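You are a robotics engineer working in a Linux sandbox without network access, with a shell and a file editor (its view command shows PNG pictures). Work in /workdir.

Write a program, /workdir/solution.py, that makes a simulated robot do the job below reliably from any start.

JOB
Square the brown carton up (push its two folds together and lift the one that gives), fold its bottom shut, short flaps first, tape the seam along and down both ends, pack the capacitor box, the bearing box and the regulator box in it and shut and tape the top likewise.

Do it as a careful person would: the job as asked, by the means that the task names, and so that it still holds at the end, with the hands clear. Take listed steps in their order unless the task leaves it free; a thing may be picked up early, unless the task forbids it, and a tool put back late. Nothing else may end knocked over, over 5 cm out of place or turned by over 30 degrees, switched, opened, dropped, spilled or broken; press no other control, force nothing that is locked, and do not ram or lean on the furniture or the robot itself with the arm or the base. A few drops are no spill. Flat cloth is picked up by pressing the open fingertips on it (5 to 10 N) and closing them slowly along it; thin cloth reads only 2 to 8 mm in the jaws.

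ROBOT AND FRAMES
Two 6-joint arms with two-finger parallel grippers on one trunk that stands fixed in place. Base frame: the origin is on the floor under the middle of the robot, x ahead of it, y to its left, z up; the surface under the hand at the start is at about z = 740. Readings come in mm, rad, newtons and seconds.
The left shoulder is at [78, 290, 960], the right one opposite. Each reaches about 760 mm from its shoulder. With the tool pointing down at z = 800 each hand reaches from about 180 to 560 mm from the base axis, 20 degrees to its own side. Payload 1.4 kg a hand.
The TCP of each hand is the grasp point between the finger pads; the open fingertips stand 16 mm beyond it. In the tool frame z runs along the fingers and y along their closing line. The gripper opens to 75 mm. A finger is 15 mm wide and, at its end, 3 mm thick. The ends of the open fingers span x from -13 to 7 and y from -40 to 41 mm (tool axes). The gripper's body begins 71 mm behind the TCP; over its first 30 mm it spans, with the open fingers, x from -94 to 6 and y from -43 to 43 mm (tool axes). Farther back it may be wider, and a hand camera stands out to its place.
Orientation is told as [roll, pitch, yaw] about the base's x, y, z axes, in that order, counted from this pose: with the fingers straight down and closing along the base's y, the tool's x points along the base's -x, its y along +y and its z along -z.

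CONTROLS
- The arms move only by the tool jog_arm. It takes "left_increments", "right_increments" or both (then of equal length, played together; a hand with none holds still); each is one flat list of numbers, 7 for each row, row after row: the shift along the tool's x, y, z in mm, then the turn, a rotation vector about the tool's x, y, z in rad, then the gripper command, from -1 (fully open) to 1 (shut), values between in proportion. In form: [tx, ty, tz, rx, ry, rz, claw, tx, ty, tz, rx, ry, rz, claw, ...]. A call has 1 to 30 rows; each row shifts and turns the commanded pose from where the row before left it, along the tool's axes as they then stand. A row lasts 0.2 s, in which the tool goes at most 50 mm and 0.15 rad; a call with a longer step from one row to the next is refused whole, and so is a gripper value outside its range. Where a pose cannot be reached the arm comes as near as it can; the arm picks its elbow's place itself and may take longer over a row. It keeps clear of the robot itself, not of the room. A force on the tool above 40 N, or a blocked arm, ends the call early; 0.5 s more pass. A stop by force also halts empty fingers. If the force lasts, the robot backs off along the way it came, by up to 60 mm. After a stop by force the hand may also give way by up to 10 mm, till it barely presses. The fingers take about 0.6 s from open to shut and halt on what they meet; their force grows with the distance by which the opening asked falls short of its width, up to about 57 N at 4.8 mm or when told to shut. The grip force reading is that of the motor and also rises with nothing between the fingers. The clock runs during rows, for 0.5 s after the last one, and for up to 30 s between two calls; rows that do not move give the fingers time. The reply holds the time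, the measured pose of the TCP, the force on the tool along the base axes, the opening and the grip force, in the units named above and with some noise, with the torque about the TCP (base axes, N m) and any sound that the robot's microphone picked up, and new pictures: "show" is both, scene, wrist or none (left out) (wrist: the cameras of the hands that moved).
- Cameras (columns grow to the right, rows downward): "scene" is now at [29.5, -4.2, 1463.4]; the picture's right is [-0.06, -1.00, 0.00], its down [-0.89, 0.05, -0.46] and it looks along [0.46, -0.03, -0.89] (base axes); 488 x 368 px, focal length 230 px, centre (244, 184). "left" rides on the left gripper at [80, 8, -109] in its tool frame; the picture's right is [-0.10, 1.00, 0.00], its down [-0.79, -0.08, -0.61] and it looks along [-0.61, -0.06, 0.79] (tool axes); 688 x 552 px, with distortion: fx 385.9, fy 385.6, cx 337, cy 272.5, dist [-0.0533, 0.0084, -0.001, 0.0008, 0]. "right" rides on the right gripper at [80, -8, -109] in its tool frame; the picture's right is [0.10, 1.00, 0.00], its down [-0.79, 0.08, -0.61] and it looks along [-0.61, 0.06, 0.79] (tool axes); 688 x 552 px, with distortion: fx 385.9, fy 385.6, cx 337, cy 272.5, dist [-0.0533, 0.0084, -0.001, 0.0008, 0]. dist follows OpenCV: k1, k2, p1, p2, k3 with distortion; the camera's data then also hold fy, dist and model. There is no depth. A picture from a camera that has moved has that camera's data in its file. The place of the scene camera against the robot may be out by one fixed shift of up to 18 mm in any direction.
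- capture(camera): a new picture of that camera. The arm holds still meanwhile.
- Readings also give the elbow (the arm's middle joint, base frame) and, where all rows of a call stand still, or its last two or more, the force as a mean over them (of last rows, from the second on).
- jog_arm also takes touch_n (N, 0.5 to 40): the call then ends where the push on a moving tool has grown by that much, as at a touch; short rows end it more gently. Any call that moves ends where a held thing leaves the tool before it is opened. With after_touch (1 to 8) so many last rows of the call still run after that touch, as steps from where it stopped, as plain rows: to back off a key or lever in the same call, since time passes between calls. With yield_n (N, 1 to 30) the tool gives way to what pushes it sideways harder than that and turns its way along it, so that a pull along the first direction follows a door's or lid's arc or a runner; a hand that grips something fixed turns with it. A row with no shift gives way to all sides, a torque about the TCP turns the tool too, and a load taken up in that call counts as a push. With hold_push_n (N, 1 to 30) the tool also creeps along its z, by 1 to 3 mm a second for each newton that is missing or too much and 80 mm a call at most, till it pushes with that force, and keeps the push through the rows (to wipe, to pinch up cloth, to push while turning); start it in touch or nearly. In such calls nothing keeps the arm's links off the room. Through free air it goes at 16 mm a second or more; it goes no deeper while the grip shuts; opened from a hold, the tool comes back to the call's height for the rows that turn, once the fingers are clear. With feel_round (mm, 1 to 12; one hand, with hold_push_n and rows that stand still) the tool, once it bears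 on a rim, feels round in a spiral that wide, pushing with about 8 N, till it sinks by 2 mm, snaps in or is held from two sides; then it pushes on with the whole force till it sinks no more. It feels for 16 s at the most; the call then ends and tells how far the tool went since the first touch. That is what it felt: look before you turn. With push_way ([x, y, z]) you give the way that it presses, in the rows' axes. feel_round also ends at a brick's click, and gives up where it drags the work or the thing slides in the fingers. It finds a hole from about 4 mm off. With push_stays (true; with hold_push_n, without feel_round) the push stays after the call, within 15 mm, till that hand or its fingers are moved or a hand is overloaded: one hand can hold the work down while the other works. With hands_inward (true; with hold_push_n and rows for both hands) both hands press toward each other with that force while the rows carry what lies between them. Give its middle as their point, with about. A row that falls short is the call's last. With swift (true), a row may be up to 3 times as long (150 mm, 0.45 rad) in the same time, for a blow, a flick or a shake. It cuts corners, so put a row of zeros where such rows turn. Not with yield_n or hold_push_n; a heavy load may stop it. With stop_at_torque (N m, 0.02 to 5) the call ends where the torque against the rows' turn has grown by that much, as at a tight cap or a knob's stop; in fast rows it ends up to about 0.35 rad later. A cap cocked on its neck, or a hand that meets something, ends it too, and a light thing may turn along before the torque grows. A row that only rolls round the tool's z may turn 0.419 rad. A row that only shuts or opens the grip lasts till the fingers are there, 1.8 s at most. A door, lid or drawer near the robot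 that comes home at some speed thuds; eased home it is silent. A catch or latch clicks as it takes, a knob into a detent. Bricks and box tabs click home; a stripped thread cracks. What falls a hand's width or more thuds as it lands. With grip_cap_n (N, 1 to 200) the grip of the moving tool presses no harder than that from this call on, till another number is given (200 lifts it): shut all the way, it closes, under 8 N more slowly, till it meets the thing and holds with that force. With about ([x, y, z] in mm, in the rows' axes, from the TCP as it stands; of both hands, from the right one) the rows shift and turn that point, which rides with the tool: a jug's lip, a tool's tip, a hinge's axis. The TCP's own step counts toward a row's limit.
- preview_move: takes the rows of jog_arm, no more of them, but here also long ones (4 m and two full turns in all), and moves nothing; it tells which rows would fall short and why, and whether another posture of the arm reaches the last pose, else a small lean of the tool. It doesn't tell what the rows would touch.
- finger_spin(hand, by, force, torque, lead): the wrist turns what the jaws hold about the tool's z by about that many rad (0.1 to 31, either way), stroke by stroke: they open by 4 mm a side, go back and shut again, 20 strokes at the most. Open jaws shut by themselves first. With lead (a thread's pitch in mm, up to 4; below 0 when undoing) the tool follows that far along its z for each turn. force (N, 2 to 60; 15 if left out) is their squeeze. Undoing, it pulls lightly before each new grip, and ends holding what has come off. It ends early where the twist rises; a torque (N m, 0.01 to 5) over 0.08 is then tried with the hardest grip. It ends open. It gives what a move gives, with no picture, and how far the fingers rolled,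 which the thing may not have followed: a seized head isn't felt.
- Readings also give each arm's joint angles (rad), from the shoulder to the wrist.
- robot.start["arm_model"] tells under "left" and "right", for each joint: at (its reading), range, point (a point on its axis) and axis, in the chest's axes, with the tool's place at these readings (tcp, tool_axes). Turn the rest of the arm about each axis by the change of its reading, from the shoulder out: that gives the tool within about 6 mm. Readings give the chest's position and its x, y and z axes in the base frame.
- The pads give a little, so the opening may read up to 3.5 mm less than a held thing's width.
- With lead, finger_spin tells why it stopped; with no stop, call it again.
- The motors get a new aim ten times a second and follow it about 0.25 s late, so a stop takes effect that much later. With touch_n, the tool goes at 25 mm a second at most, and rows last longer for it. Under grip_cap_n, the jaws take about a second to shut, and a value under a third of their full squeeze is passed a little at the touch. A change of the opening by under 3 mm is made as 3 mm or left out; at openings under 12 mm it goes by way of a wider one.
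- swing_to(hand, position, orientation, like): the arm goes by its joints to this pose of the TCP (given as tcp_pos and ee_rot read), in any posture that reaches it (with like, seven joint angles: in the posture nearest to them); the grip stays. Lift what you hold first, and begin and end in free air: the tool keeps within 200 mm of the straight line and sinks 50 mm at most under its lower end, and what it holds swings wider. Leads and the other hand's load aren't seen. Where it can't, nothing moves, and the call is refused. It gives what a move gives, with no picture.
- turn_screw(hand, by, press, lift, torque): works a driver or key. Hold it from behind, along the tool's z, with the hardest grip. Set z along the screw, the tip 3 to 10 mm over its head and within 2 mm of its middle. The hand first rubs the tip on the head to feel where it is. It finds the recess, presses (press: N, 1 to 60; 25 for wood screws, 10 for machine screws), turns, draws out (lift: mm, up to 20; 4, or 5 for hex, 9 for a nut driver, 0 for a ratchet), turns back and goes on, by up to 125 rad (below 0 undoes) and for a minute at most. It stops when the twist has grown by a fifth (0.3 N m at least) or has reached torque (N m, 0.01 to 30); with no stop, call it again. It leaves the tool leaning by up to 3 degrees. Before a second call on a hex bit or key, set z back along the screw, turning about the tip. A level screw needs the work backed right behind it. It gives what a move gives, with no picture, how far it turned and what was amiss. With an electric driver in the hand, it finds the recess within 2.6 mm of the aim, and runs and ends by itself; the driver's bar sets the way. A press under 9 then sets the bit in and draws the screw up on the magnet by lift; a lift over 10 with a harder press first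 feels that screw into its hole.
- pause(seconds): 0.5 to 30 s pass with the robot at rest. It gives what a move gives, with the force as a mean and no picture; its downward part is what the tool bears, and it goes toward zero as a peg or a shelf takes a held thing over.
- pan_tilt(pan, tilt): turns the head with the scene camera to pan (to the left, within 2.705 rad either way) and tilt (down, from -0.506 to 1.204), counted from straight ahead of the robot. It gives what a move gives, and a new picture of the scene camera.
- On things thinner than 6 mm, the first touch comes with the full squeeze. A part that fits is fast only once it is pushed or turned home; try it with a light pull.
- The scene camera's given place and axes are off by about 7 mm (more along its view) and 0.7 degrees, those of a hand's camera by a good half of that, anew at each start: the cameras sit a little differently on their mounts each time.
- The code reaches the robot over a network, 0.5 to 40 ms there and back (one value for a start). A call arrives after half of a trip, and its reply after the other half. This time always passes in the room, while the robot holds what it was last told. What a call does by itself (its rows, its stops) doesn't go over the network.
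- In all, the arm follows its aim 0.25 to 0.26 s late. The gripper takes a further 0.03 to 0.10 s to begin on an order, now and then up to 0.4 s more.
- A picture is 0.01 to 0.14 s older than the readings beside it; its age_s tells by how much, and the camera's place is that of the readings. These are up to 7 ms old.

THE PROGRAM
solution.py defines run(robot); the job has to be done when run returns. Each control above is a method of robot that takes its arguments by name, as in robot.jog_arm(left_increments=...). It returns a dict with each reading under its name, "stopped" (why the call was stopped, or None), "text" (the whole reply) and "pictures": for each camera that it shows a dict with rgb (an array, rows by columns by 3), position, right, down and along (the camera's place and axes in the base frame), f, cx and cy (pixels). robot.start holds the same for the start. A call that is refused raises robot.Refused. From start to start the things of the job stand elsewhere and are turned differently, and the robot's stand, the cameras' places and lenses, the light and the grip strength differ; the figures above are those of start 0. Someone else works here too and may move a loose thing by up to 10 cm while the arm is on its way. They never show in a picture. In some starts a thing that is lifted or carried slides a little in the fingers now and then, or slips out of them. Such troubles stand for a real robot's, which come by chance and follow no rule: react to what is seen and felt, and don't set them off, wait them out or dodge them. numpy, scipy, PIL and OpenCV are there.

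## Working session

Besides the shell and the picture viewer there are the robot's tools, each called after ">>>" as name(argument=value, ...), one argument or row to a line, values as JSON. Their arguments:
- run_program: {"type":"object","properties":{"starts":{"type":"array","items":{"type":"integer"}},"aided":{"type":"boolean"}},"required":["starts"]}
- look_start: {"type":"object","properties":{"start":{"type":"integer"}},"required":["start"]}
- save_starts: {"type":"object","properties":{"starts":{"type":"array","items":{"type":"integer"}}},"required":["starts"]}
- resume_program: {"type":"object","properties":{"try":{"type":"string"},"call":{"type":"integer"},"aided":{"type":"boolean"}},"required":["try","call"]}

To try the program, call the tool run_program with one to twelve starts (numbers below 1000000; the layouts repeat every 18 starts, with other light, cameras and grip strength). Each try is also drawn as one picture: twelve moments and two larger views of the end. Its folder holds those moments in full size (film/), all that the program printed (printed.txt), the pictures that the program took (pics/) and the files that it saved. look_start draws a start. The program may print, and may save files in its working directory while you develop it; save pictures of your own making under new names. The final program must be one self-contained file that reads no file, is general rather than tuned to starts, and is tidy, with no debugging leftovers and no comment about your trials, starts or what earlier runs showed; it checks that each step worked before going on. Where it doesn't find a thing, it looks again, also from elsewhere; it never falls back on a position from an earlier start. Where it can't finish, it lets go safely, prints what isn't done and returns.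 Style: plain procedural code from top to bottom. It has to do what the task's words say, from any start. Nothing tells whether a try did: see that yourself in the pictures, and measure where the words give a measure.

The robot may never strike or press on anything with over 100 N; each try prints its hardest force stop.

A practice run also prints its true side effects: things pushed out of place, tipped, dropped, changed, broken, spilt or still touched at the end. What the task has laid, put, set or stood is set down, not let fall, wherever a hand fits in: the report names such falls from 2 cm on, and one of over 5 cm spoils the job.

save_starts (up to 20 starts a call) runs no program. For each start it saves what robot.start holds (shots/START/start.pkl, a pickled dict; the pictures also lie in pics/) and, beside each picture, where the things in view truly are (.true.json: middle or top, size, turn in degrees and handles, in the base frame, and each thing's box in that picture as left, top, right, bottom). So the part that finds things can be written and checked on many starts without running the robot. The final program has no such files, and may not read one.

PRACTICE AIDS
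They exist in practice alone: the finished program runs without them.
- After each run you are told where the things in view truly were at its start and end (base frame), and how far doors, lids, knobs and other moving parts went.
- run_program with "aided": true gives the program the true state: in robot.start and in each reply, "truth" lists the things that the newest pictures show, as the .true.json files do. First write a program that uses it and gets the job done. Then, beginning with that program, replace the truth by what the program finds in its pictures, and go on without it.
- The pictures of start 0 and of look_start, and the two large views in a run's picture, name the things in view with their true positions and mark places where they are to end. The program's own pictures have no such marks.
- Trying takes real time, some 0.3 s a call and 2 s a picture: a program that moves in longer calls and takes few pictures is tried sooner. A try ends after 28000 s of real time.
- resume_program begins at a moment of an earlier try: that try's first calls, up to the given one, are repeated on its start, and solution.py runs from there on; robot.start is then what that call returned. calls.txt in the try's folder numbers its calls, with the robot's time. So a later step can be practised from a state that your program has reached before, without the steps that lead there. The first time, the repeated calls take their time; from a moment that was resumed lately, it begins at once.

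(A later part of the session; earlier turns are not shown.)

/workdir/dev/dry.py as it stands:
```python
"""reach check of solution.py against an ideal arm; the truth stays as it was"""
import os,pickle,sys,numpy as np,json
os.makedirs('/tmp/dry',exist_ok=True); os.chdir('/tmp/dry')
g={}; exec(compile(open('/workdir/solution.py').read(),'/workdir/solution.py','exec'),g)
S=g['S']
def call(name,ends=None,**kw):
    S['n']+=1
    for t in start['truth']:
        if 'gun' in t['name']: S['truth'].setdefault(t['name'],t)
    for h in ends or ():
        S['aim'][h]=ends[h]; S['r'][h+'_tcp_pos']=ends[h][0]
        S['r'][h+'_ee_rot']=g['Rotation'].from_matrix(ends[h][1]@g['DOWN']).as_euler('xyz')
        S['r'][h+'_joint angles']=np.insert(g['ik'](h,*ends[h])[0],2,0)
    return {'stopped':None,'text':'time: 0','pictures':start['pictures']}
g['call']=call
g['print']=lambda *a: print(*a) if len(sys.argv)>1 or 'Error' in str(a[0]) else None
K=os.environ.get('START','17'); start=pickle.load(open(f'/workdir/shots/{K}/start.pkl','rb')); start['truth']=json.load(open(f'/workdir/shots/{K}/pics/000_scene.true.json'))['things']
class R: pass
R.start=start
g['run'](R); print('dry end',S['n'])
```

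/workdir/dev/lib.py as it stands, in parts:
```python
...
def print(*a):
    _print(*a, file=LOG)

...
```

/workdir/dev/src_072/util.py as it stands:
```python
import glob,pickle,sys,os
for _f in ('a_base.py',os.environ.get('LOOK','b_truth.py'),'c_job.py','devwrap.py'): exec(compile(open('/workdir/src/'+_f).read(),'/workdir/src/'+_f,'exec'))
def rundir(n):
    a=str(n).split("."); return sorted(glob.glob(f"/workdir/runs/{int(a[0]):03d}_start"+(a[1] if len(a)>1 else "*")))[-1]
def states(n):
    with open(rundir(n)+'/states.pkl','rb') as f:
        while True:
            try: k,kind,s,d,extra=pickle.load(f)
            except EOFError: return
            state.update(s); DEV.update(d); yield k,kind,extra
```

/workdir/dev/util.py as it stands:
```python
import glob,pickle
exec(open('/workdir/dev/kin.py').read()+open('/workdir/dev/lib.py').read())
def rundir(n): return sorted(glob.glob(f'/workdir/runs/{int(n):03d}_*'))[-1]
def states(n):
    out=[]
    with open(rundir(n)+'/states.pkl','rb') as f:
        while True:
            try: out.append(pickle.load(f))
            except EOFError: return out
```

```bash
cd /workdir/src; cat devwrap.py; cat mk; cat util.py; cat fl; cat tr; cat rel; cat ../l; ls .. ../dev
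```

```text
import sys, pickle, time, os, traceback
np.set_printoptions(precision=1, suppress=True, linewidth=200)
DEV = {"n": 0, "truth": {}, "all": {}, "dry": False, "theta": np.pi / 2}
LOG = open("log.txt", "a", buffering=1) if "/runs/" in os.getcwd() else None


def log(*a):
    print(*a, file=LOG)


def take_truth(r):
    if "truth" in r:
        DEV["truth"] = {t["name"].replace("brown carton ", ""): t for t in r["truth"]}
        DEV["all"].update(DEV["truth"])


_ask = ask
def ask(control, **kw):
    r = _ask(control, **kw)
    DEV["n"] += 1
    take_truth(r)
    std = ('tcp_pos', 'ee_rot', '_ft_', 'finger_', 'joint angles', 'elbow', 'chest', 'head', 'time', 'joints allow', 'pictures', 'stops so far', 'mean force')
    extra = [l for l in r["text"].split("\n") if not any(s in l.split(':')[0] for s in std) and l != 'heard: rip']
    if extra and control == "jog_arm":
        log("  ##", DEV["n"], extra)
    if not DEV["dry"]:
        for c, p in (r.get("pictures") or {}).items():
            cv2.imwrite(f"c{DEV['n']:04d}_{c}.png", p["rgb"][:, :, ::-1])
        dump(control, {c: {k: v for k, v in p.items() if k != 'rgb'} for c, p in (r.get("pictures") or {}).items()})
    return r


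def dump(kind, extra):
    keep = {k: v for k, v in state.items() if k != "robot" and (kind == "step" or k not in ("empty", "view"))}
    with open("states.pkl", "ab") as f:
        pickle.dump((DEV["n"], kind, keep, DEV, extra), f)


def true_walls(theta):
    d = vec(np.cos(theta), 0, np.sin(theta)); n = vec(np.sin(theta), 0, -np.cos(theta))
    return {"front": (-75 * d, X, -Z, 110, 50.3), "back": (75 * d, X, Z, 110, 50.3), "left": (-110 * X, d, -n, 75, 46.8), "right": (110 * X, d, n, 75, 46.8)}


def true_carton(T=None):
    T = T or DEV["truth"]
    for k in ("left wall", "right wall", "back wall"):
        if k in T:
            DEV["theta"] = rad(T[k]["now"] if k != "back wall" else 180 - T[k]["now"])
    th = DEV["theta"]
    A, B = [], []
    for k, (m, a, n, hl, hh) in true_walls(th).items():
        t = T.get("brown carton" if k == "front" else k + " wall")
        if t:
            A.append(m + 1.75 * n); B.append(t["centre"])
            if "axis" in t:
                A.append(m + 1.75 * n - 100 * Y); B.append(vec(*t["centre"]) + 100 * vec(*t["axis"]))
        for e, s in (("top", 1), ("bottom", -1)):
            t = T.get(f"{k} {e} flap")
            if t:
                p = m + 1.75 * n + s * hh * Y
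                A.append(p); B.append(t["pivot"])
                A.append(p + 100 * np.cross(s * Y, -n)); B.append(vec(*t["pivot"]) + 100 * vec(*t["axis"]))
                A.append(p + 38.4 * (s * Y * np.cos(rad(t["now"])) - n * np.sin(rad(t["now"])))); B.append(t["centre"])
    if len(A) < 3:
        return None
    A, B = np.array(A), np.array(B, float)
    R = Rotation.align_vectors(B - B.mean(0), A - A.mean(0))[0].as_matrix()
    return B.mean(0) - R @ A.mean(0), R, th


def true_state(T=None):
    cc = true_carton(T)
    if cc is None:
        return {}
    c, C, th = cc
    if C[2, 2] > .7:
        c = c + C @ true_walls(th)["front"][0]
    elif C[2, 2] < -.7:
        c = c + C @ true_walls(th)["back"][0]; th = np.pi - th
    elif C[2, 1] > .7:
        th = np.pi - th
    return dict(at=vec(*c[:2], TABLE), yaw=np.arctan2(C[1, 0], C[0, 0]), skew=th)


def true_gun():
    t = DEV["truth"].get("red tape gun")
    if not t or DEV["dry"]:
        return None
    p, R = pose_of("right"); G = R @ GUN_GRASP[1].T
    a, b = unit(G @ vec(93.5, 17, 0)), unit(vec(*t["centre"]) - t["handles"][0])
    return vec(*t["centre"]), turn(np.cross(a, b)) @ G


def wrap(name, after):
    f = globals()[name]
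    def g(*a, **k):
        r = f(*a, **k)
        if not DEV["dry"] and DEV["truth"]:
            try: after(r, *a, **k)
            except Exception as e: log("  (log failed)", name, repr(e))
        return r
    globals()[name] = g


def _carton(r, view, *st):
    T = true_state()
    if not r or not T: return log("  v carton", DEV["n"], r and "no truth")
    e = np.r_[(r["at"] - T["at"])[:2], np.degrees([r["yaw"] - T["yaw"], r["skew"] - T["skew"]])]
    if np.hypot(*e[:2]) > 8 or abs(e[2]) > 3 or abs(e[3]) > 7: log("  v carton", DEV["n"], r["stance"], e.round())


def _box(r, view, name, floor=0):
    t = DEV["truth"].get(name)
    if not r: return log("  v", name, DEV["n"], "unseen")
    if t:
        e = np.r_[(r[0] - t["centre"])[:2], np.degrees(wrapped(r[1] - rad(t["yaw"]), np.pi))]
        DEV["was"] = vec(*t["centre"])
        if np.hypot(*e[:2]) > 9 or abs(e[2]) > 8 or tuple(r[2]) != BOXES[name]: log("  v", name, DEV["n"], "f%.0f" % view["f"], e.round(), r[2])


def _gun(r, view):
    t = DEV["truth"].get("red tape gun")
    if not r: return log("  v gun", DEV["n"], "unseen")
    if t:
        e = np.r_[r[0] - t["centre"], np.degrees(wrapped(heading(r[1]) - rad(t["yaw"])))]
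        if np.linalg.norm(e[:3]) > 13 or abs(e[3]) > 6: log("  v gun", DEV["n"], "f%.0f" % view["f"], e.round(), r[1][2].round(1), t["centre"], t["yaw"], t.get("tilt"))


wrap("carton_in", _carton); wrap("box_in", _box); wrap("gun_in", _gun)


def note(*a):
    if not DEV["dry"] and a and str(a[0])[:2] in ("F ", "sp") and a[0] != "spread":
        return
    if DEV["dry"]:
        return
    T = DEV["truth"]; cc = true_carton(); more = []
    if cc:
        c, C, th = cc
        more = ["| w=%.0f" % np.degrees(th), " ".join(sorted("".join(w[0] for w in k.split()[1::-1]) + f"={t['now']:.0f}" for k, t in T.items() if "flap" in k and abs(t['now']) > 1.5 and not (C[2, 1] > .7 and 'bottom' in k and abs(t['now'] - 90) < 3))),
                c.round(), "yaw %.0f" % np.degrees(np.arctan2(C[1, 0], C[0, 0]))]
        if abs(C[2]).max() < .9995:
            more += ["tilt", np.degrees(np.arcsin(C[2].clip(-1, 1))).round()]
        for k in BOXES:
            if k in T and np.linalg.norm(T[k]["centre"] - c) < 100 and DEV["step"][:4] in ("pack", "fold", "retu") and a and a[0][0] != "F":
                more += [k[:3], (C.T @ (T[k]["centre"] - c)).round(), "%.0f/%.0f" % (np.degrees(wrapped(rad(T[k]["yaw"]) - np.arctan2(C[1, 0], C[0, 0]), np.pi)), T[k].get("tilt", 0))]
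        if a and a[0] in ("roll", "sighted"):
            B = np.array([C[:, 0], np.cross(Z, C[:, 0]), Z]); top = c + 52 * Z; g = true_gun()
            p, R = pose_of("right"); G = R @ state["gun in hand"][1].T
            more += ["roller", (B @ (p + G @ (ROLLER - state["gun in hand"][0]) - top)).round(), "lean %.0f" % np.degrees(np.arctan2(G[:, 0] @ B[0], -G[2, 0]))]
            if g:
                more += ["true", (B @ (g[0] + g[1] @ ROLLER - top)).round()]
    if a and a[0] == "held" and T:
        more = [(T[a[1]]["centre"] - DEV["was"]).round()]
    if a and a[0] == "gun held" and T:
        g = true_gun(); more = [(g[1].T @ (pose_of("right")[0] - g[0]) - GUN_GRASP[0]).round()]
    log(" ", DEV["n"], *[round(x, 2) if isinstance(x, float) else x for x in a], *more)


def run(robot):
    begin(robot)
    take_truth(robot.start)
    first = 0
    if RESUME:
        with open(f"/workdir/runs/{RESUME[0]}/states.pkl", "rb") as f:
            while True:
                n, kind, s, d, extra = pickle.load(f)
                if kind == "step" and n == RESUME[1]:
                    state.update(s); DEV.update(d, dry=DEV["dry"])
                    first = [st[0] for st in STEPS].index(extra)
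                    break
    t0 = time.time()
    try:
        for i in range(first, min(len(STEPS), first + COUNT) + 1):
            name = STEPS[i][0] if i < len(STEPS) else "end"
            DEV["step"] = name
            if not DEV["dry"]:
                dump("step", name)
            note("==", name, "t=%.0f real=%.0f" % (state["reading"]["time"], time.time() - t0))
            if i < min(len(STEPS), first + COUNT):
                attempt(*STEPS[i][1:])
    except Exception:
        log(" < ".join(f"{f.name}:{f.lineno}" for f in traceback.extract_tb(sys.exc_info()[2])[:0:-1]), repr(sys.exc_info()[1]))
        note("failed")
#!/bin/bash
# ./mk [count] [run call] ; LOOK=b_look.py for vision
cd /workdir/src
R=None; n=${2/./_start}; [[ $n == *start* ]] || n="${n}_*"; [ -n "$2" ] && R="('$(basename $(ls -d ../runs/$n | tail -1))',$3)"
(cat a_base.py ${LOOK:-b_look.py} c_job.py devwrap.py $EXTRA; echo "RESUME=$R; COUNT=${1:-99}") > ../solution.py
[ -z "$NODRY" ] && python3 dry.py $V
import glob,pickle,sys,os
for _f in ('a_base.py',os.environ.get('LOOK','b_look.py'),'c_job.py','devwrap.py'): exec(compile(open('/workdir/src/'+_f).read(),'/workdir/src/'+_f,'exec'))
def rundir(n):
    a=str(n).split("."); return sorted(glob.glob(f"/workdir/runs/{int(a[0]):03d}_start"+(a[1] if len(a)>1 else "*")))[-1]
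def states(n):
    with open(rundir(n)+'/states.pkl','rb') as f:
        while True:
            try: k,kind,s,d,extra=pickle.load(f)
            except EOFError: return
            state.update(s); DEV.update(d); yield k,kind,extra
#!/usr/bin/env python3
exec(open('/workdir/src/util.py').read())
a,b=map(int,sys.argv[2].split('-')); h=sys.argv[3]; o='left' if h=='right' else 'right'
for k,kind,extra in states(sys.argv[1]):
    if a<=k<=b and kind=='jog_arm':
        t=true_state(); B=turn(-t['yaw']*Z); p=B@(pose_of(h)[0]-t['at'])-(0,0,rim_height()-TABLE-BOARD); p[0]=LENGTH/2+SIDE[h]*p[0]
        q=B@(pose_of(o)[0]-t['at'])
        fl=" ".join("".join(w[0] for w in n.split()[1::-1]) + f"={x['now']:.0f}" for n,x in DEV['truth'].items() if 'flap' in n and abs(x['now'])>2)
        print(k,'in/across/up',p.round(),'r %.0f a %.0f'%(np.hypot(p[0],p[2]),np.degrees(np.arctan2(p[0],p[2]))),'F',np.round(state['reading'][h+'_ft_force']),'hold',q[:2].round(),'w %.0f yaw %.0f'%tuple(np.degrees([t['skew'],t['yaw']])),fl)
#!/usr/bin/env python3
exec(open('/workdir/src/util.py').read())
a,b=map(int,sys.argv[2].split('-'))
for k,kind,extra in states(sys.argv[1]):
    if a<=k<=b and kind=='jog_arm':
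        out=[]
        for h in ({'l':'left','r':'right'}[c] for c in sys.argv[3]):
            p=pose_of(h)[0]; t=true_state(); rel=turn(-t['yaw']*Z)@(p-t['at']) if t else p
            out+=[h[0],p.round(),'rel',rel.round(),'F',np.round(state['reading'][h+'_ft_force']),'g',gap_of(h)]
        note(*out)
#!/usr/bin/env python3
exec(open('/workdir/src/util.py').read())
a,b=map(int,sys.argv[2].split('-'))
for k,kind,extra in states(sys.argv[1]):
    if a<=k<=b and kind=='jog_arm':
        c,C,th=true_carton()
        print(k,*[x for h in SIDE for x in (h[0],pose_of(h)[0].round(),'rel',(C.T@(pose_of(h)[0]-c)).round(),'F',np.round(state['reading'][h+'_ft_force']))],c.round(),'w=%.0f'%np.degrees(th))
#!/bin/bash
# l [run[_startK]] : prints logs
n=${1:-$(ls /workdir/runs | tail -1 | cut -c1-3)}; n=${n/./_start}; [[ $n == *start* ]] || n="${n}_*"
for d in /workdir/runs/$n; do echo "#### $(basename $d)"; cat $d/log.txt; done
..:
__pycache__
dev
kin0.py
l
pics
runs
shots
solution.py
src
start0
tab.py

../dev:
coll.py
dry.py
e1.py
e10.py
e11.py
e12.py
e13.py
e14.py
e15.py
e16.py
e17.py
e18.py
e19.py
e2.py
e20.py
e21.py
e22.py
e23.py
e24.py
e25.py
e3.py
e4.py
e5.py
e6.py
e7.py
e8.py
e9.py
kin.py
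lib.py
lib0.py
mk
s1.py
s2.py
s3.py
sheet.py
src_072
steps.py
t1.py
util.py
```

```bash
cd /workdir/src; ../l 073.38 | cut -c1-230; cat dry.py
```

```text
#### 073_start38
  0 == find the things t=0 real=0 | w=2  [ 474. -276.  746.] yaw -88
  v gun 11 f367 [ 7. 11.  0. -0.] [0. 0. 1.] [414.0, -621.0, 769.0] 24.0 0
  11 == clear the work place t=14 real=9 | w=2  [ 474. -276.  746.] yaw -88
  17 held bearing box [ 0. -2.  0.]
  26 held capacitor box [2. 0. 0.]
  35 held regulator box [-1. -1.  1.]
  v bearing box 41 f367 [ 5.  8. -0.] (50, 40, 28)
  41 == square the carton up t=59 real=41 | w=2  [ 474. -276.  746.] yaw -88
  58 == stand the carton bottom up t=97 real=73 | w=76  [416. -98. 817.] yaw -90
  v carton 61 lying [ 7.  3. -0.  3.]
  65 tipped | w=71 bb=6 tb=2 [ 361. -131.  868.] yaw -87
  69 == lock the carton square with a short flap t=118 real=88 | w=70  [ 360. -131.  866.] yaw -87
  v carton 72 inverted [ 3. -2.  1. -7.]
  91 == fold the left short flap of the bottom t=151 real=119 | w=85 br=56 [371. -40. 866.] yaw -91
  116 == fold the right short flap of the bottom t=186 real=152 | w=87 bl=85 [373. -22. 866.] yaw -87
  v carton 119 inverted [ 4.  9. -0.  4.]
  150 == take the tape gun for the bottom t=232 real=202 | w=87 bl=81 [370. -44. 866.] yaw -91
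  v gun 151 f367 [ 7. 11.  0. -0.] [0. 0. 1.] [414.0, -621.0, 769.0] 24.0 0
  v gun 153 f386 [11.  9.  0. -3.] [0. 0. 1.] [414.0, -621.0, 769.0] 24.0 0
  v gun 162 f386 [11. 11.  0. -4.] [0. 0. 1.] [390.0, -566.0, 769.0] 28.0 0
  165 gun held [13.  1. -1.]
  167 == fold the far long flap of the bottom t=261 real=224 | w=87 bl=81 br=107 [370. -44. 866.] yaw -91
  175 rolled [ 2.3  0.6 -1.5] | w=88 bb=82 bl=89 br=89 tf=2 [ 413. -193.  866.] yaw -82
  178 == fold the near long flap of the bottom t=286 real=257 | w=87 bb=45 bl=87 br=89 [ 412. -196.  866.] yaw -83
  v carton 179 inverted [ 5.  7. -1. -3.]
  v carton 181 inverted [ 4.  8. -1. -3.]
  186 rolled [-2.   0.3 -1.2] | w=91 bb=41 bf=82 bl=89 br=89 tf=4 [ 400. -263.  866.] yaw -53
  189 == tape the bottom t=310 real=285 | w=90 bb=41 bf=43 bl=86 br=89 tf=2 [ 402. -263.  866.] yaw -53
  v carton 190 inverted [ 8.  2.  0. -3.]
  v carton 192 inverted [10.  3.  0. -2.]
  193 press shift 5.4 [ 2.5  4.5 -6.4] 0.82 | w=90 bb=41 bf=43 bl=86 br=89 tf=2 [ 402. -264.  866.] yaw -53
  198 pressed [-1.1 -0.7 -1.8] | w=90 bb=88 bf=90 bl=90 br=90 [ 403. -263.  866.] yaw -53
  v carton 200 inverted [ 8.  4.  0. -2.]
  200 sighted 0.55 | w=90 bb=88 bf=90 bl=90 br=90 [ 403. -263.  866.] yaw -53 roller [161.  46.  22.] lean -9 true [176.  42.  27.]
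  201 roll [124 -55 -10  -5   0] heard: rip | w=90 bb=88 bf=90 bl=90 br=90 [ 402. -263.  866.] yaw -53 roller [106.  14. -47.] lean -13 true [126.   6. -46.]
  ## 202 ['heard: rip, rip']
  202 roll [124  -5  -5  -5   0] heard: rip, rip | w=90 bb=88 bf=90 bl=90 br=90 [ 400. -261.  866.] yaw -53 roller [98. 16.  5.] lean -9 true [117.   8.   8.]
  203 roll [104.  24.  -2.  -0.   0.]  | w=90 bb=88 bf=90 bl=90 br=90 [ 401. -261.  866.] yaw -53 roller [98.  8. 30.] lean -3 true [113.   3.  36.]
  204 roll [35 12  0 -1 10] heard: rip | w=90 bb=89 bf=90 bl=90 br=90 [ 400. -261.  866.] yaw -53 roller [37. -2.  6.] lean -0 true [52. -3. 14.]
  208 roll [-10  12   5  -1   6] heard: rip | w=90 bb=89 bf=90 bl=90 br=90 tf=2 [ 400. -261.  866.] yaw -53 roller [-19.   3.   6.] lean 3 true [-9.  2. 14.]
  209 roll [-50.  12.  12.  -0.   5.] heard: rip | w=90 bb=89 bf=90 bl=90 br=90 tf=2 [ 400. -261.  866.] yaw -53 roller [-57.   9.   4.] lean 11 true [-50.   9.  14.]
  210 roll [-62  14  32   0   4]  | w=90 bb=89 bf=90 bl=90 br=90 tf=2 [ 400. -261.  866.] yaw -53 roller [-68.  10.   5.] lean 31 true [-70.  11.  14.]
  211 roll [-68  19  54   0   3]  | w=90 bb=89 bf=90 bl=90 br=90 tf=2 [ 400. -261.  866.] yaw -53 roller [-79.  23.  11.] lean 51 true [-84.  23.  19.]
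  213 roll [-76.  10.  54.   0.   4.]  | w=90 bb=89 bf=90 bl=90 br=90 tf=2 [ 400. -261.  866.] yaw -53 roller [-85.  16.   9.] lean 52 true [-92.  14.  15.]
  214 roll [-83.  10.  54.   0.   4.]  | w=90 bb=89 bf=90 bl=90 br=90 tf=2 [ 400. -261.  866.] yaw -53 roller [-88.  10.   9.] lean 52 true [-93.   7.  15.]
  215 roll [-90.  10.  54.   0.   4.]  | w=90 bb=89 bf=90 bl=90 br=90 tf=2 [ 400. -261.  866.] yaw -53 roller [-91.   7.   9.] lean 53 true [-97.   5.  15.]
  216 roll [-97.  10.  54.   0.   4.]  | w=90 bb=89 bf=90 bl=90 br=90 tf=2 [ 400. -261.  866.] yaw -53 roller [-96.   7.  10.] lean 54 true [-103.    3.   14.]
  217 roll [-104.   10.   54.    0.    4.]  | w=90 bb=89 bf=90 bl=90 br=90 tf=2 [ 400. -261.  866.] yaw -53 roller [-104.    9.   10.] lean 53 true [-111.    5.   14.]
  ## 218 ['heard: snap']
  218 roll [-111.   10.   54.    0.    4.] heard: snap | w=90 bb=89 bf=90 bl=90 br=90 tf=2 [ 400. -261.  866.] yaw -53 roller [-121.   11.   -4.] lean 51 true [-127.    8.   -1.]
  219 roll [-125.   -6.   60.    0.    0.]  | w=90 bb=89 bf=90 bl=90 br=90 tf=2 [ 400. -261.  866.] yaw -53 roller [-126.    9.   -1.] lean 59 true [-133.    5.   -0.]
  ## 220 ['heard: rip, snap']
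  220 roll [-120.   -6.   60.    6.    0.] heard: rip, snap | w=90 bb=89 bf=90 bl=90 br=90 [ 401. -261.  866.] yaw -53 roller [-82. -22.  27.] lean 68 true [-88. -24.  22.]
  221 roll [-120.  -24.   60.    6.    0.]  | w=90 bb=89 bf=90 bl=90 br=90 [ 401. -261.  866.] yaw -53 roller [-77. -10.  12.] lean 69 true [-84. -13.  13.]
  222 roll [-120.  -50.   60.    6.    0.]  | w=90 bb=89 bf=90 bl=90 br=90 [ 401. -261.  866.] yaw -53 roller [-65. -21.   8.] lean 74 true [-71. -25.  12.]
  223 roll [-120.  -55.   44.    5.    0.]  | w=90 bb=89 bf=90 bl=90 br=90 [ 401. -261.  866.] yaw -53 roller [-40. -25.   5.] lean 61 true [-45. -28.  13.]
  224 roll [-120.  -58.   36.    5.    0.]  | w=90 bb=89 bf=90 bl=90 br=90 [ 401. -261.  866.] yaw -53 roller [-32. -19.   4.] lean 53 true [-38. -23.  12.]
  225 roll [-120.  -61.   28.    5.    0.] heard: rip | w=90 bb=89 bf=90 bl=90 br=90 [ 402. -261.  866.] yaw -53 roller [-29.  -1.   3.] lean 43 true [-32.  -6.  13.]
  226 roll [-120.  -63.   20.    5.    0.]  | w=90 bb=89 bf=90 bl=90 br=90 tf=-4 [ 407. -257.  866.] yaw -53 roller [-27.  13.   2.] lean 35 true [-25.  10.  15.]
  227 roll [-120.  -66.   12.    5.    0.]  | w=90 bb=89 bf=90 bl=90 br=90 tf=-4 [ 409. -255.  866.] yaw -53 roller [-22.  22.   2.] lean 27 true [-19.  12.  15.]
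  ## 228 ['heard: rip, rip']
  228 roll [-155.   50.   25.    0.    0.] heard: rip, rip | w=90 bb=89 bf=90 bl=90 br=90 [ 405. -258.  866.] yaw -53 roller [-156.    5.   57.] lean 24 true [-164.   -6.   62.]
  ## 229 ['heard: snap']
  233 == lay the tape gun down after the bottom t=377 real=366 | w=90 bb=89 bf=90 bl=90 br=90 [ 403. -260.  866.] yaw -53
  v gun 240 f367 [ 6. 12.  0. -1.] [0. 0. 1.] [373.0, -548.0, 769.0] 34.0 0
  240 == slide the carton back after the bottom t=392 real=380 | w=90 bb=89 bf=90 bl=90 br=90 [ 403. -260.  866.] yaw -53
  v carton 247 inverted [ 6.  6. -0.  0.]
  247 == lay the carton on its side t=406 real=392 | w=90 bl=90 [432. -75. 866.] yaw -90
  v carton 248 inverted [6. 6. 0. 0.]
  v carton 250 inverted [6. 6. 0. 0.]
  251 squeezed | w=90 bb=89 bf=90 bl=90 br=90 [433. -72. 867.] yaw -91
  252 half | w=90 bb=89 bf=90 bl=90 br=90 [436. -72. 891.] yaw -91 tilt [  3. -70. -20.]
  253 turned | w=90 bb=89 bf=90 bl=90 br=90 [421. -73. 866.] yaw -89
  255 == stand the carton upright t=426 real=409 | w=90 bl=90 br=90 [421. -74. 866.] yaw -89
  256 == pack the capacitor box t=426 real=410 | w=90 bl=90 br=90 [421. -74. 866.] yaw -89
  v capacitor box 260 f386 [ 4. -8.  0.] (75, 36, 36)
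  263 held capacitor box [-1. -6.  0.]
  v carton 266 upright [ 6.  6.  1. -0.]
  268 down [ 46.9 -31.1 144.8] | w=90 bb=89 bf=90 bl=90 tf=-7 [ 482. -106.  864.] yaw -88 cap [-11. -77.  -7.] 3/27
  ## 271 ['heard: crack']
  275 spread | w=90 bb=89 bf=90 bl=90 tf=-7 [ 486. -110.  864.] yaw -88 cap [ -9. -72.  13.] 5/2
  ## 277 ['stopped in row 6 (left hand): the held thing left the tool; the commanded pose is now the measured one']
_answer:54 < call:68 < ask:184 < ask:1387 < move:229 < pack_box:1293 < attempt:1351 Refused('row 1 steps farther than a row can; nothing moved')
  277 failed | w=90 bb=89 bf=90 bl=90 [ 463. -106.  867.] yaw -88 cap [-15. -72.  -1.] 2/7
"""kinematic dry run of solution.py: reach margins, gaps between arms, to the pole, table, leaflet and the carton"""
import os,pickle,sys,json,numpy as np
os.makedirs('/tmp/dry',exist_ok=True); os.chdir('/tmp/dry')
exec(compile(open('/workdir/solution.py').read(),'/workdir/solution.py','exec'))
DEV['dry']=True
def look(*a): return {'place':vec(30,0,1463)}
def calibrate_head_camera(v): pass
def find_table(v): state['table']=np.float32([[(260,-700)],[(710,-700)],[(710,340)],[(260,340)]])
def carton_in(v,*s): return None
def look_at_carton(*s):
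    c=state['carton']
    if 'at' not in c: c.update(true_state(DEV['all']))
    fr=sys._getframe(1); L=fr.f_locals
    if fr.f_code.co_name=='square_up' and 'along' in L: c['skew']=rad(62)
    if fr.f_code.co_name=='stand_up' and 'along' in L: c.update(stance=L['stance'],at=L['goal'],yaw=L['yaw'])
    if fr.f_code.co_name=='slide_carton' and 'station' in L: c.update(L['site'])
def confirm_carton(): pass
def box_in(v,n,*a): return state['boxes'].get(n)
def locate_boxes():
    if 'boxes' not in state: state['boxes']={n:(vec(*DEV['all'][n]['centre'][:2],TABLE),rad(DEV['all'][n]['yaw']),BOXES[n]) for n in BOXES}
def locate_gun(): state.setdefault('gun',(vec(450,-600,769),turn(rad(8)*Z)))
def gun_offset(): return 0*Z
_shift=shift_gun
def shift_gun(p,y): _shift(p,y); state['gun']=p,turn(y*Z)
def displacement(*a): return 0*Z,np.eye(3),1
K=os.environ.get('START','17'); start=pickle.load(open(f'/workdir/shots/{K}/start.pkl','rb')); start['truth']=json.load(open(f'/workdir/shots/{K}/pics/000_scene.true.json'))['things']
DEV['all']['red tape gun']={'centre':[450,-600,769],'yaw':8}
worst={}; clock={}
def low(k,v,info=''):
    w=worst.setdefault(DEV['step']+'/'+state.get('carton',{}).get('stance','')[:3],{})
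    if v<w.get(k,(1e9,))[0]: w[k]=(v,DEV['n']+1,info)
def require(c,m): pass
_gap=gap_of
class Any(float):
    def __sub__(s,o): return 0.
def gap_of(h): return Any(45.)
class R:
    start=start; t=0
    def jog_arm(s,**kw):
        P={h:state['aim'][h] for h in SIDE}; out={}
        rows={h:np.reshape(kw[h+'_increments'],(-1,7)) for h in SIDE if h+'_increments' in kw}
        n=len(next(iter(rows.values()))); s.t+=.2*n+.5; clock[DEV['step']]=clock.get(DEV['step'],0)+.2*n+.5
        for i in range(n):
            A={}
            for h in SIDE:
                if h in rows:
                    r=rows[h][i]; assert np.linalg.norm(r[:3])<=50 and np.linalg.norm(r[3:6])<=.15 and abs(r[6])<=1,r
                    p,Q=P[h]; Q2=Q@turn(r[3:6]); P[h]=(p-Q@TIP+Q@r[:3]+Q2@TIP,Q2)
                q,m=solve_arm(h,P[h]); low('reach',m*100,h+str(q.round(1))); A[h]=a=arm_spheres(h,q,state['opening'][h])
                low('pole',20+min(clearance(a[10:],vec(0,0,870),0,(316,820,23)),clearance(a[10:],vec(0,0,870),0,(70,70,600))),h)
                b=a[:-72]; low('table',(b[:,2]-b[:,3]-740).min(),h)
                d=(573+(a[:,2]-740)*.364-a[:,0])*.94-a[:,3]; d=np.maximum(np.maximum(d,a[:,2]-a[:,3]-1005),a[:,1]-a[:,3]-120)
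                if K=='17': low('leaf',d.min(),h)
                c=state.get('carton',{})
                if h=='right' and 'gun in hand' in state:
                    G=P[h][1]@GUN_GRASP[1].T; o=P[h][0]-G@GUN_GRASP[0]
                    g=np.array([(33+30*np.cos(t),7.5+30*np.sin(t),z,25) for t in np.arange(8)*np.pi/4 for z in(-8,8)]+[(x,y,z,12) for x,y in((141.5,-50.5),(125,-24),(105,-35)) for z in(-18,18)]+[(x,-17,0,16) for x in(-140,-110,-80)])
                    g=np.c_[o+g[:,:3]@G.T,g[:,3]]
                    d=(573+(g[:,2]-740)*.364-g[:,0])*.94-g[:,3]; d=np.maximum(np.maximum(d,g[:,2]-g[:,3]-1005),-400-g[:,1]-g[:,3]); low('leaf',d.min(),'gun')
                    if DEV['step'][:4]!='tape':
                        low('guncarton',clearance(np.r_[g,a],c['at'],c['yaw'],(227,157,rim_height()-740+77*np.cos(rad(min(c['flaps'].values()))))),h)
                if c.get('stance') in('inverted','upright') and os.environ.get('CARTON'):
                    low('carton',clearance(b,c['at'],c['yaw'],(227,157,rim_height()-740+77*np.cos(rad(min(c['flaps'].values()))))),h)
            a,b=A['left'],A['right']; d=np.linalg.norm(a[:,None,:3]-b[None,:,:3],axis=2)-a[:,None,3]-b[None,:,3]
            low('arms',d.min(),str(tuple(map(int,np.unravel_index(d.argmin(),d.shape)))))
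        for h in SIDE:
            out[h+'_tcp_pos']=P[h][0]-P[h][1]@TIP; out[h+'_ee_rot']=Rotation.from_matrix(P[h][1]@DOWN).as_euler('xyz')
        return dict(out,stopped=None,text='time: 0\nheard: rip',time=s.t)
    def capture(s,**kw): return dict(stopped=None,text='',pictures=start['pictures'])
    pan_tilt=pause=capture
r=R(); run(r)
lim=dict(guncarton=35,reach=5,pole=35,table=12,leaf=25,arms=35,carton=10)
for k,w in worst.items():
    bad={a:(round(v[0]),)+v[1:] for a,v in w.items() if v[0]<lim[a]}
    if bad: print(k,bad)
print('dry end',DEV['n'],'calls',round(r.t),'s', {k:round(v) for k,v in clock.items()} if len(sys.argv)>1 else '')
```

```bash
cd /workdir/src; ./fl 73.38 98-113 left; ./fl 73.38 123-147 right | head -16; ../l 073.40 | tail -12 | cut -c1-200
```

```text
98 in/across/up [-106.  -30.   75.] r 130 a -55 F [2. 2. 1.] hold [ 37. -83.] w 86 yaw -87 
99 in/across/up [-22. -36.  66.] r 70 a -18 F [0. 0. 1.] hold [ 37. -83.] w 86 yaw -87 
100 in/across/up [ -2. -38.  65.] r 65 a -2 F [-2.  4.  0.] hold [ 36. -83.] w 86 yaw -87 bl=8
101 in/across/up [  4. -41.  55.] r 56 a 4 F [-2.  5. -1.] hold [ 36. -83.] w 86 yaw -87 bl=15
102 in/across/up [ 15. -40.  56.] r 58 a 15 F [-3.  5. -0.] hold [ 36. -83.] w 86 yaw -87 bl=25
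103 in/across/up [ 26. -40.  49.] r 56 a 28 F [-0.  4.  1.] hold [ 35. -83.] w 86 yaw -87 bl=37
104 in/across/up [ 36. -42.  39.] r 53 a 43 F [-5.  5.  0.] hold [ 36. -82.] w 86 yaw -88 bl=50 bf=-4
105 in/across/up [ 45. -43.  26.] r 51 a 60 F [-3.  3.  4.] hold [ 36. -81.] w 86 yaw -88 bl=66 bf=-6
106 in/across/up [ 49. -41.  13.] r 51 a 76 F [-6.  3.  3.] hold [ 37. -81.] w 87 yaw -89 bl=82 bf=-6
107 in/across/up [ 51. -36.  -5.] r 52 a 96 F [-1.  2.  3.] hold [ 38. -81.] w 88 yaw -89 bl=102 bf=-6
108 in/across/up [ 53. -17. -22.] r 58 a 113 F [-2. -0.  4.] hold [ 39. -81.] w 88 yaw -88 bl=116 bf=-6
109 in/across/up [ 49. -12. -40.] r 63 a 129 F [-2.  1.  1.] hold [ 46. -80.] w 93 yaw -88 bl=132 bf=-5
110 in/across/up [ 40.  -6. -49.] r 63 a 141 F [-3. -1.  2.] hold [ 48. -80.] w 94 yaw -87 bl=142 bf=-5
111 in/across/up [ 35.  -5. -53.] r 64 a 147 F [-2. -1.  2.] hold [ 49. -80.] w 94 yaw -87 bl=147 bf=-5
112 in/across/up [ 33.  -4. -53.] r 63 a 148 F [ 0. -6.  4.] hold [ 50. -80.] w 94 yaw -87 bl=147 bf=-6
113 in/across/up [-10. -20.  58.] r 59 a -10 F [-0. -0. -2.] hold [ 38. -81.] w 87 yaw -87 bf=-5 bl=85
123 in/across/up [-94. -54.  73.] r 119 a -52 F [0. 0. 1.] hold [-53. -84.] w 87 yaw -88 bl=84 br=56
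124 in/across/up [ -9. -54.  62.] r 62 a -8 F [ 1. -1.  0.] hold [-53. -84.] w 87 yaw -88 br=56 bl=84
125 in/across/up [ 19. -54.  64.] r 67 a 16 F [ 2. -0.  0.] hold [-53. -84.] w 87 yaw -89 br=56 bl=84
126 in/across/up [ 35. -50.  55.] r 65 a 32 F [-3. -2. -1.] hold [-53. -84.] w 87 yaw -89 br=56 bl=84
127 in/across/up [ 47. -45.  42.] r 63 a 48 F [-2. -1.  0.] hold [-53. -84.] w 87 yaw -89 br=56 bl=84
128 in/across/up [ 58. -41.  29.] r 65 a 64 F [-2. -1. -0.] hold [-53. -84.] w 87 yaw -89 br=65 bl=84
129 in/across/up [ 65. -37.  15.] r 66 a 77 F [-3. -1. -0.] hold [-53. -84.] w 87 yaw -89 br=78 bl=83
130 in/across/up [ 67. -34.   1.] r 67 a 89 F [-0.  0.  1.] hold [-53. -84.] w 87 yaw -88 br=90 bl=81
131 in/across/up [ 65. -30. -15.] r 66 a 103 F [-3. -2.  1.] hold [-53. -84.] w 87 yaw -89 br=103 bl=81
132 in/across/up [ 61. -22. -29.] r 67 a 116 F [-1.  0.  2.] hold [-54. -84.] w 87 yaw -89 br=116 bl=81
133 in/across/up [ 52. -21. -41.] r 66 a 128 F [-3. -0.  1.] hold [-54. -83.] w 87 yaw -89 br=128 bl=81
134 in/across/up [ 38. -23. -51.] r 64 a 143 F [-2. -0.  1.] hold [-54. -83.] w 87 yaw -89 br=142 bl=81
135 in/across/up [ 24. -21. -59.] r 63 a 158 F [1. 2. 1.] hold [-55. -83.] w 87 yaw -89 br=156 bl=81
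136 in/across/up [  8. -21. -66.] r 66 a 173 F [3. 4. 1.] hold [-54. -83.] w 87 yaw -89 br=171 bl=81
137 in/across/up [ 37. -37.  82.] r 90 a 25 F [ 2.  2. -1.] hold [-55. -83.] w 87 yaw -91 bl=81 br=105
138 in/across/up [ 33. -43.  45.] r 56 a 36 F [-2. -1. -0.] hold [-57. -81.] w 87 yaw -91 br=105 bl=81
  v capacitor box 32 f386 [ 7. -9. -4.] (75, 36, 36)
  35 held capacitor box [0. 1. 0.]
  41 == square the carton up t=59 real=42 | w=2  [ 440. -250.  747.] yaw -90
  58 == stand the carton bottom up t=96 real=73 | w=74  [439. -91. 816.] yaw -90
  65 tipped | w=73 bb=6 [ 365. -122.  868.] yaw -88
  v carton 69 inverted [-2. -9.  1. -2.]
  69 == lock the carton square with a short flap t=118 real=87 | w=73  [ 364. -123.  866.] yaw -88
  v carton 70 inverted [-2. -9.  1. -1.]
  v carton 72 inverted [-2. -8.  1. -1.]
  103 !! the right short flap did not fold | w=84 br=20 [370. -10. 866.] yaw -87
require:292 < fold_short_flap:946 < attempt:1351 RuntimeError('the right short flap did not fold')
  103 failed | w=84 br=20 [370. -10. 866.] yaw -87
```

```bash
cd /workdir/src; cat vt.py; ls ../runs/073_start38/*.png | tail -32 | xargs -n1 basename | tr '\n' ' '; cat > /tmp/a.py <<'E'
exec(open('/workdir/src/vt.py').read())
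import cv2
a=cv2.imread('/workdir/runs/073_start38/c0233_scene.png'); b=cv2.imread('/workdir/runs/073_start38/c0200_scene.png')
print(a.shape)
cv2.imwrite('/workdir/pics/s.png',np.hstack([cv2.resize(x[120:270,230:400],None,fx=4,fy=4,interpolation=cv2.INTER_CUBIC) for x in (a,b)]))
E
python3 /tmp/a.py
```

```text
import os; 
exec(open('/workdir/src/util.py').read()); DEV['quiet']=1
def pics(run,cams=('scene',)):
    W={}
    for k,kind,extra in states(run):
        if kind in('capture','pan_tilt'):
            for c,p in extra.items():
                if c in cams:
                    p=dict(p,rgb=cv2.imread(f'{rundir(run)}/c{k:04d}_{c}.png')[:,:,::-1].copy())
                    if int(str(run).split('.')[0])<73:
                        state['white']=W; state['mounts']=MOUNTS; state['handled']=set()
                        if 't' not in W:
                            state['bare table']=vec(*itertools.product(range(280, 570, 10), range(-620, 330, 10), [TABLE]))
                            if c=='scene': find_table(view_of(c,p)); W['t']=state['table']
                        state['table']=W.get('t')
                    if 'carton' in state:
                        state['carton'].setdefault('floor',state['carton'].get('taped',False))
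                        if state['carton']['stance']=='flat': state['carton']['stance']='lying'
                    yield k,c,p
MOUNTS={}
tiles=[]
def tile(view,shape,text='',size=320,pad=.15,colour=None):
    im=(cv2.cvtColor(view['hsv'],cv2.COLOR_HSV2BGR)*140).clip(0,255).astype(np.uint8)
    if colour: im=cv2.cvtColor((evidence(view,colour)*127+128).astype(np.uint8),cv2.COLOR_GRAY2BGR)
    P=[project(view,c) for _,c in shape]; A=np.vstack(P).clip(0,im.shape[1::-1]); m=(A.min(0)+A.max(0))/2; r=np.ptp(A,axis=0).max()*(.5+pad)+1; s=size/2/r
    im=cv2.warpAffine(im,np.array([[s,0,size/2-s*m[0]],[0,s,size/2-s*m[1]]]),(size,size),flags=cv2.INTER_CUBIC)
    for p in P: cv2.polylines(im,[cv2.convexHull((((p-m)*s+size/2)*16).clip(-1e6,1e6).astype(np.int32))],True,(0,255,0),1,cv2.LINE_AA,4)
    cv2.putText(im,text,(3,13),0,.45,(255,255,0),1); tiles.append(im)
def sheet(cols=5):
    T=tiles+[tiles[0]*0]*(-len(tiles)%cols); cv2.imwrite('/workdir/pics/s.png',np.vstack([np.hstack(T[i:i+cols]) for i in range(0,len(T),cols)]))
def mount_from_truth(run):
    MOUNTS.clear(); k,c,p=next(pics(run)); v=view_of(c,p); P=[];Q=[]
    for n in BOXES: t=DEV['all'][n]; P.append(vec(*t['centre'][:2],TABLE)); Q.append(project(v,box_in(v,n)[0]))
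    t=DEV['all'].get('red tape gun')
    if t and gun_in(v): P.append(vec(*t['centre'])); Q.append(project(v,gun_in(v)[0]))
    sp=vec([9],[.008])
    def mis(u):
        s,t=sp*u.reshape(2,3); return np.r_[(project(dict(v,place=v['place']+v['axes']@s,axes=v['axes']@turn(t)),vec(*P))-Q).ravel(),u]
    MOUNTS['scene']=sp*least_squares(mis,np.zeros(6)).x.reshape(2,3)
c0070_scene.png c0072_scene.png c0092_scene.png c0094_scene.png c0117_scene.png c0119_scene.png c0151_scene.png c0153_right.png c0160_scene.png c0162_right.png c0168_scene.png c0170_scene.png c0179_scene.png c0181_scene.png c0190_scene.png c0192_scene.png c0193_left.png c0200_scene.png c0212_scene.png c0233_scene.png c0240_scene.png c0241_scene.png c0243_scene.png c0247_scene.png c0248_scene.png c0250_scene.png c0256_scene.png c0257_scene.png c0258_scene.png c0260_left.png c0266_scene.png film.png (368, 488, 3)
```

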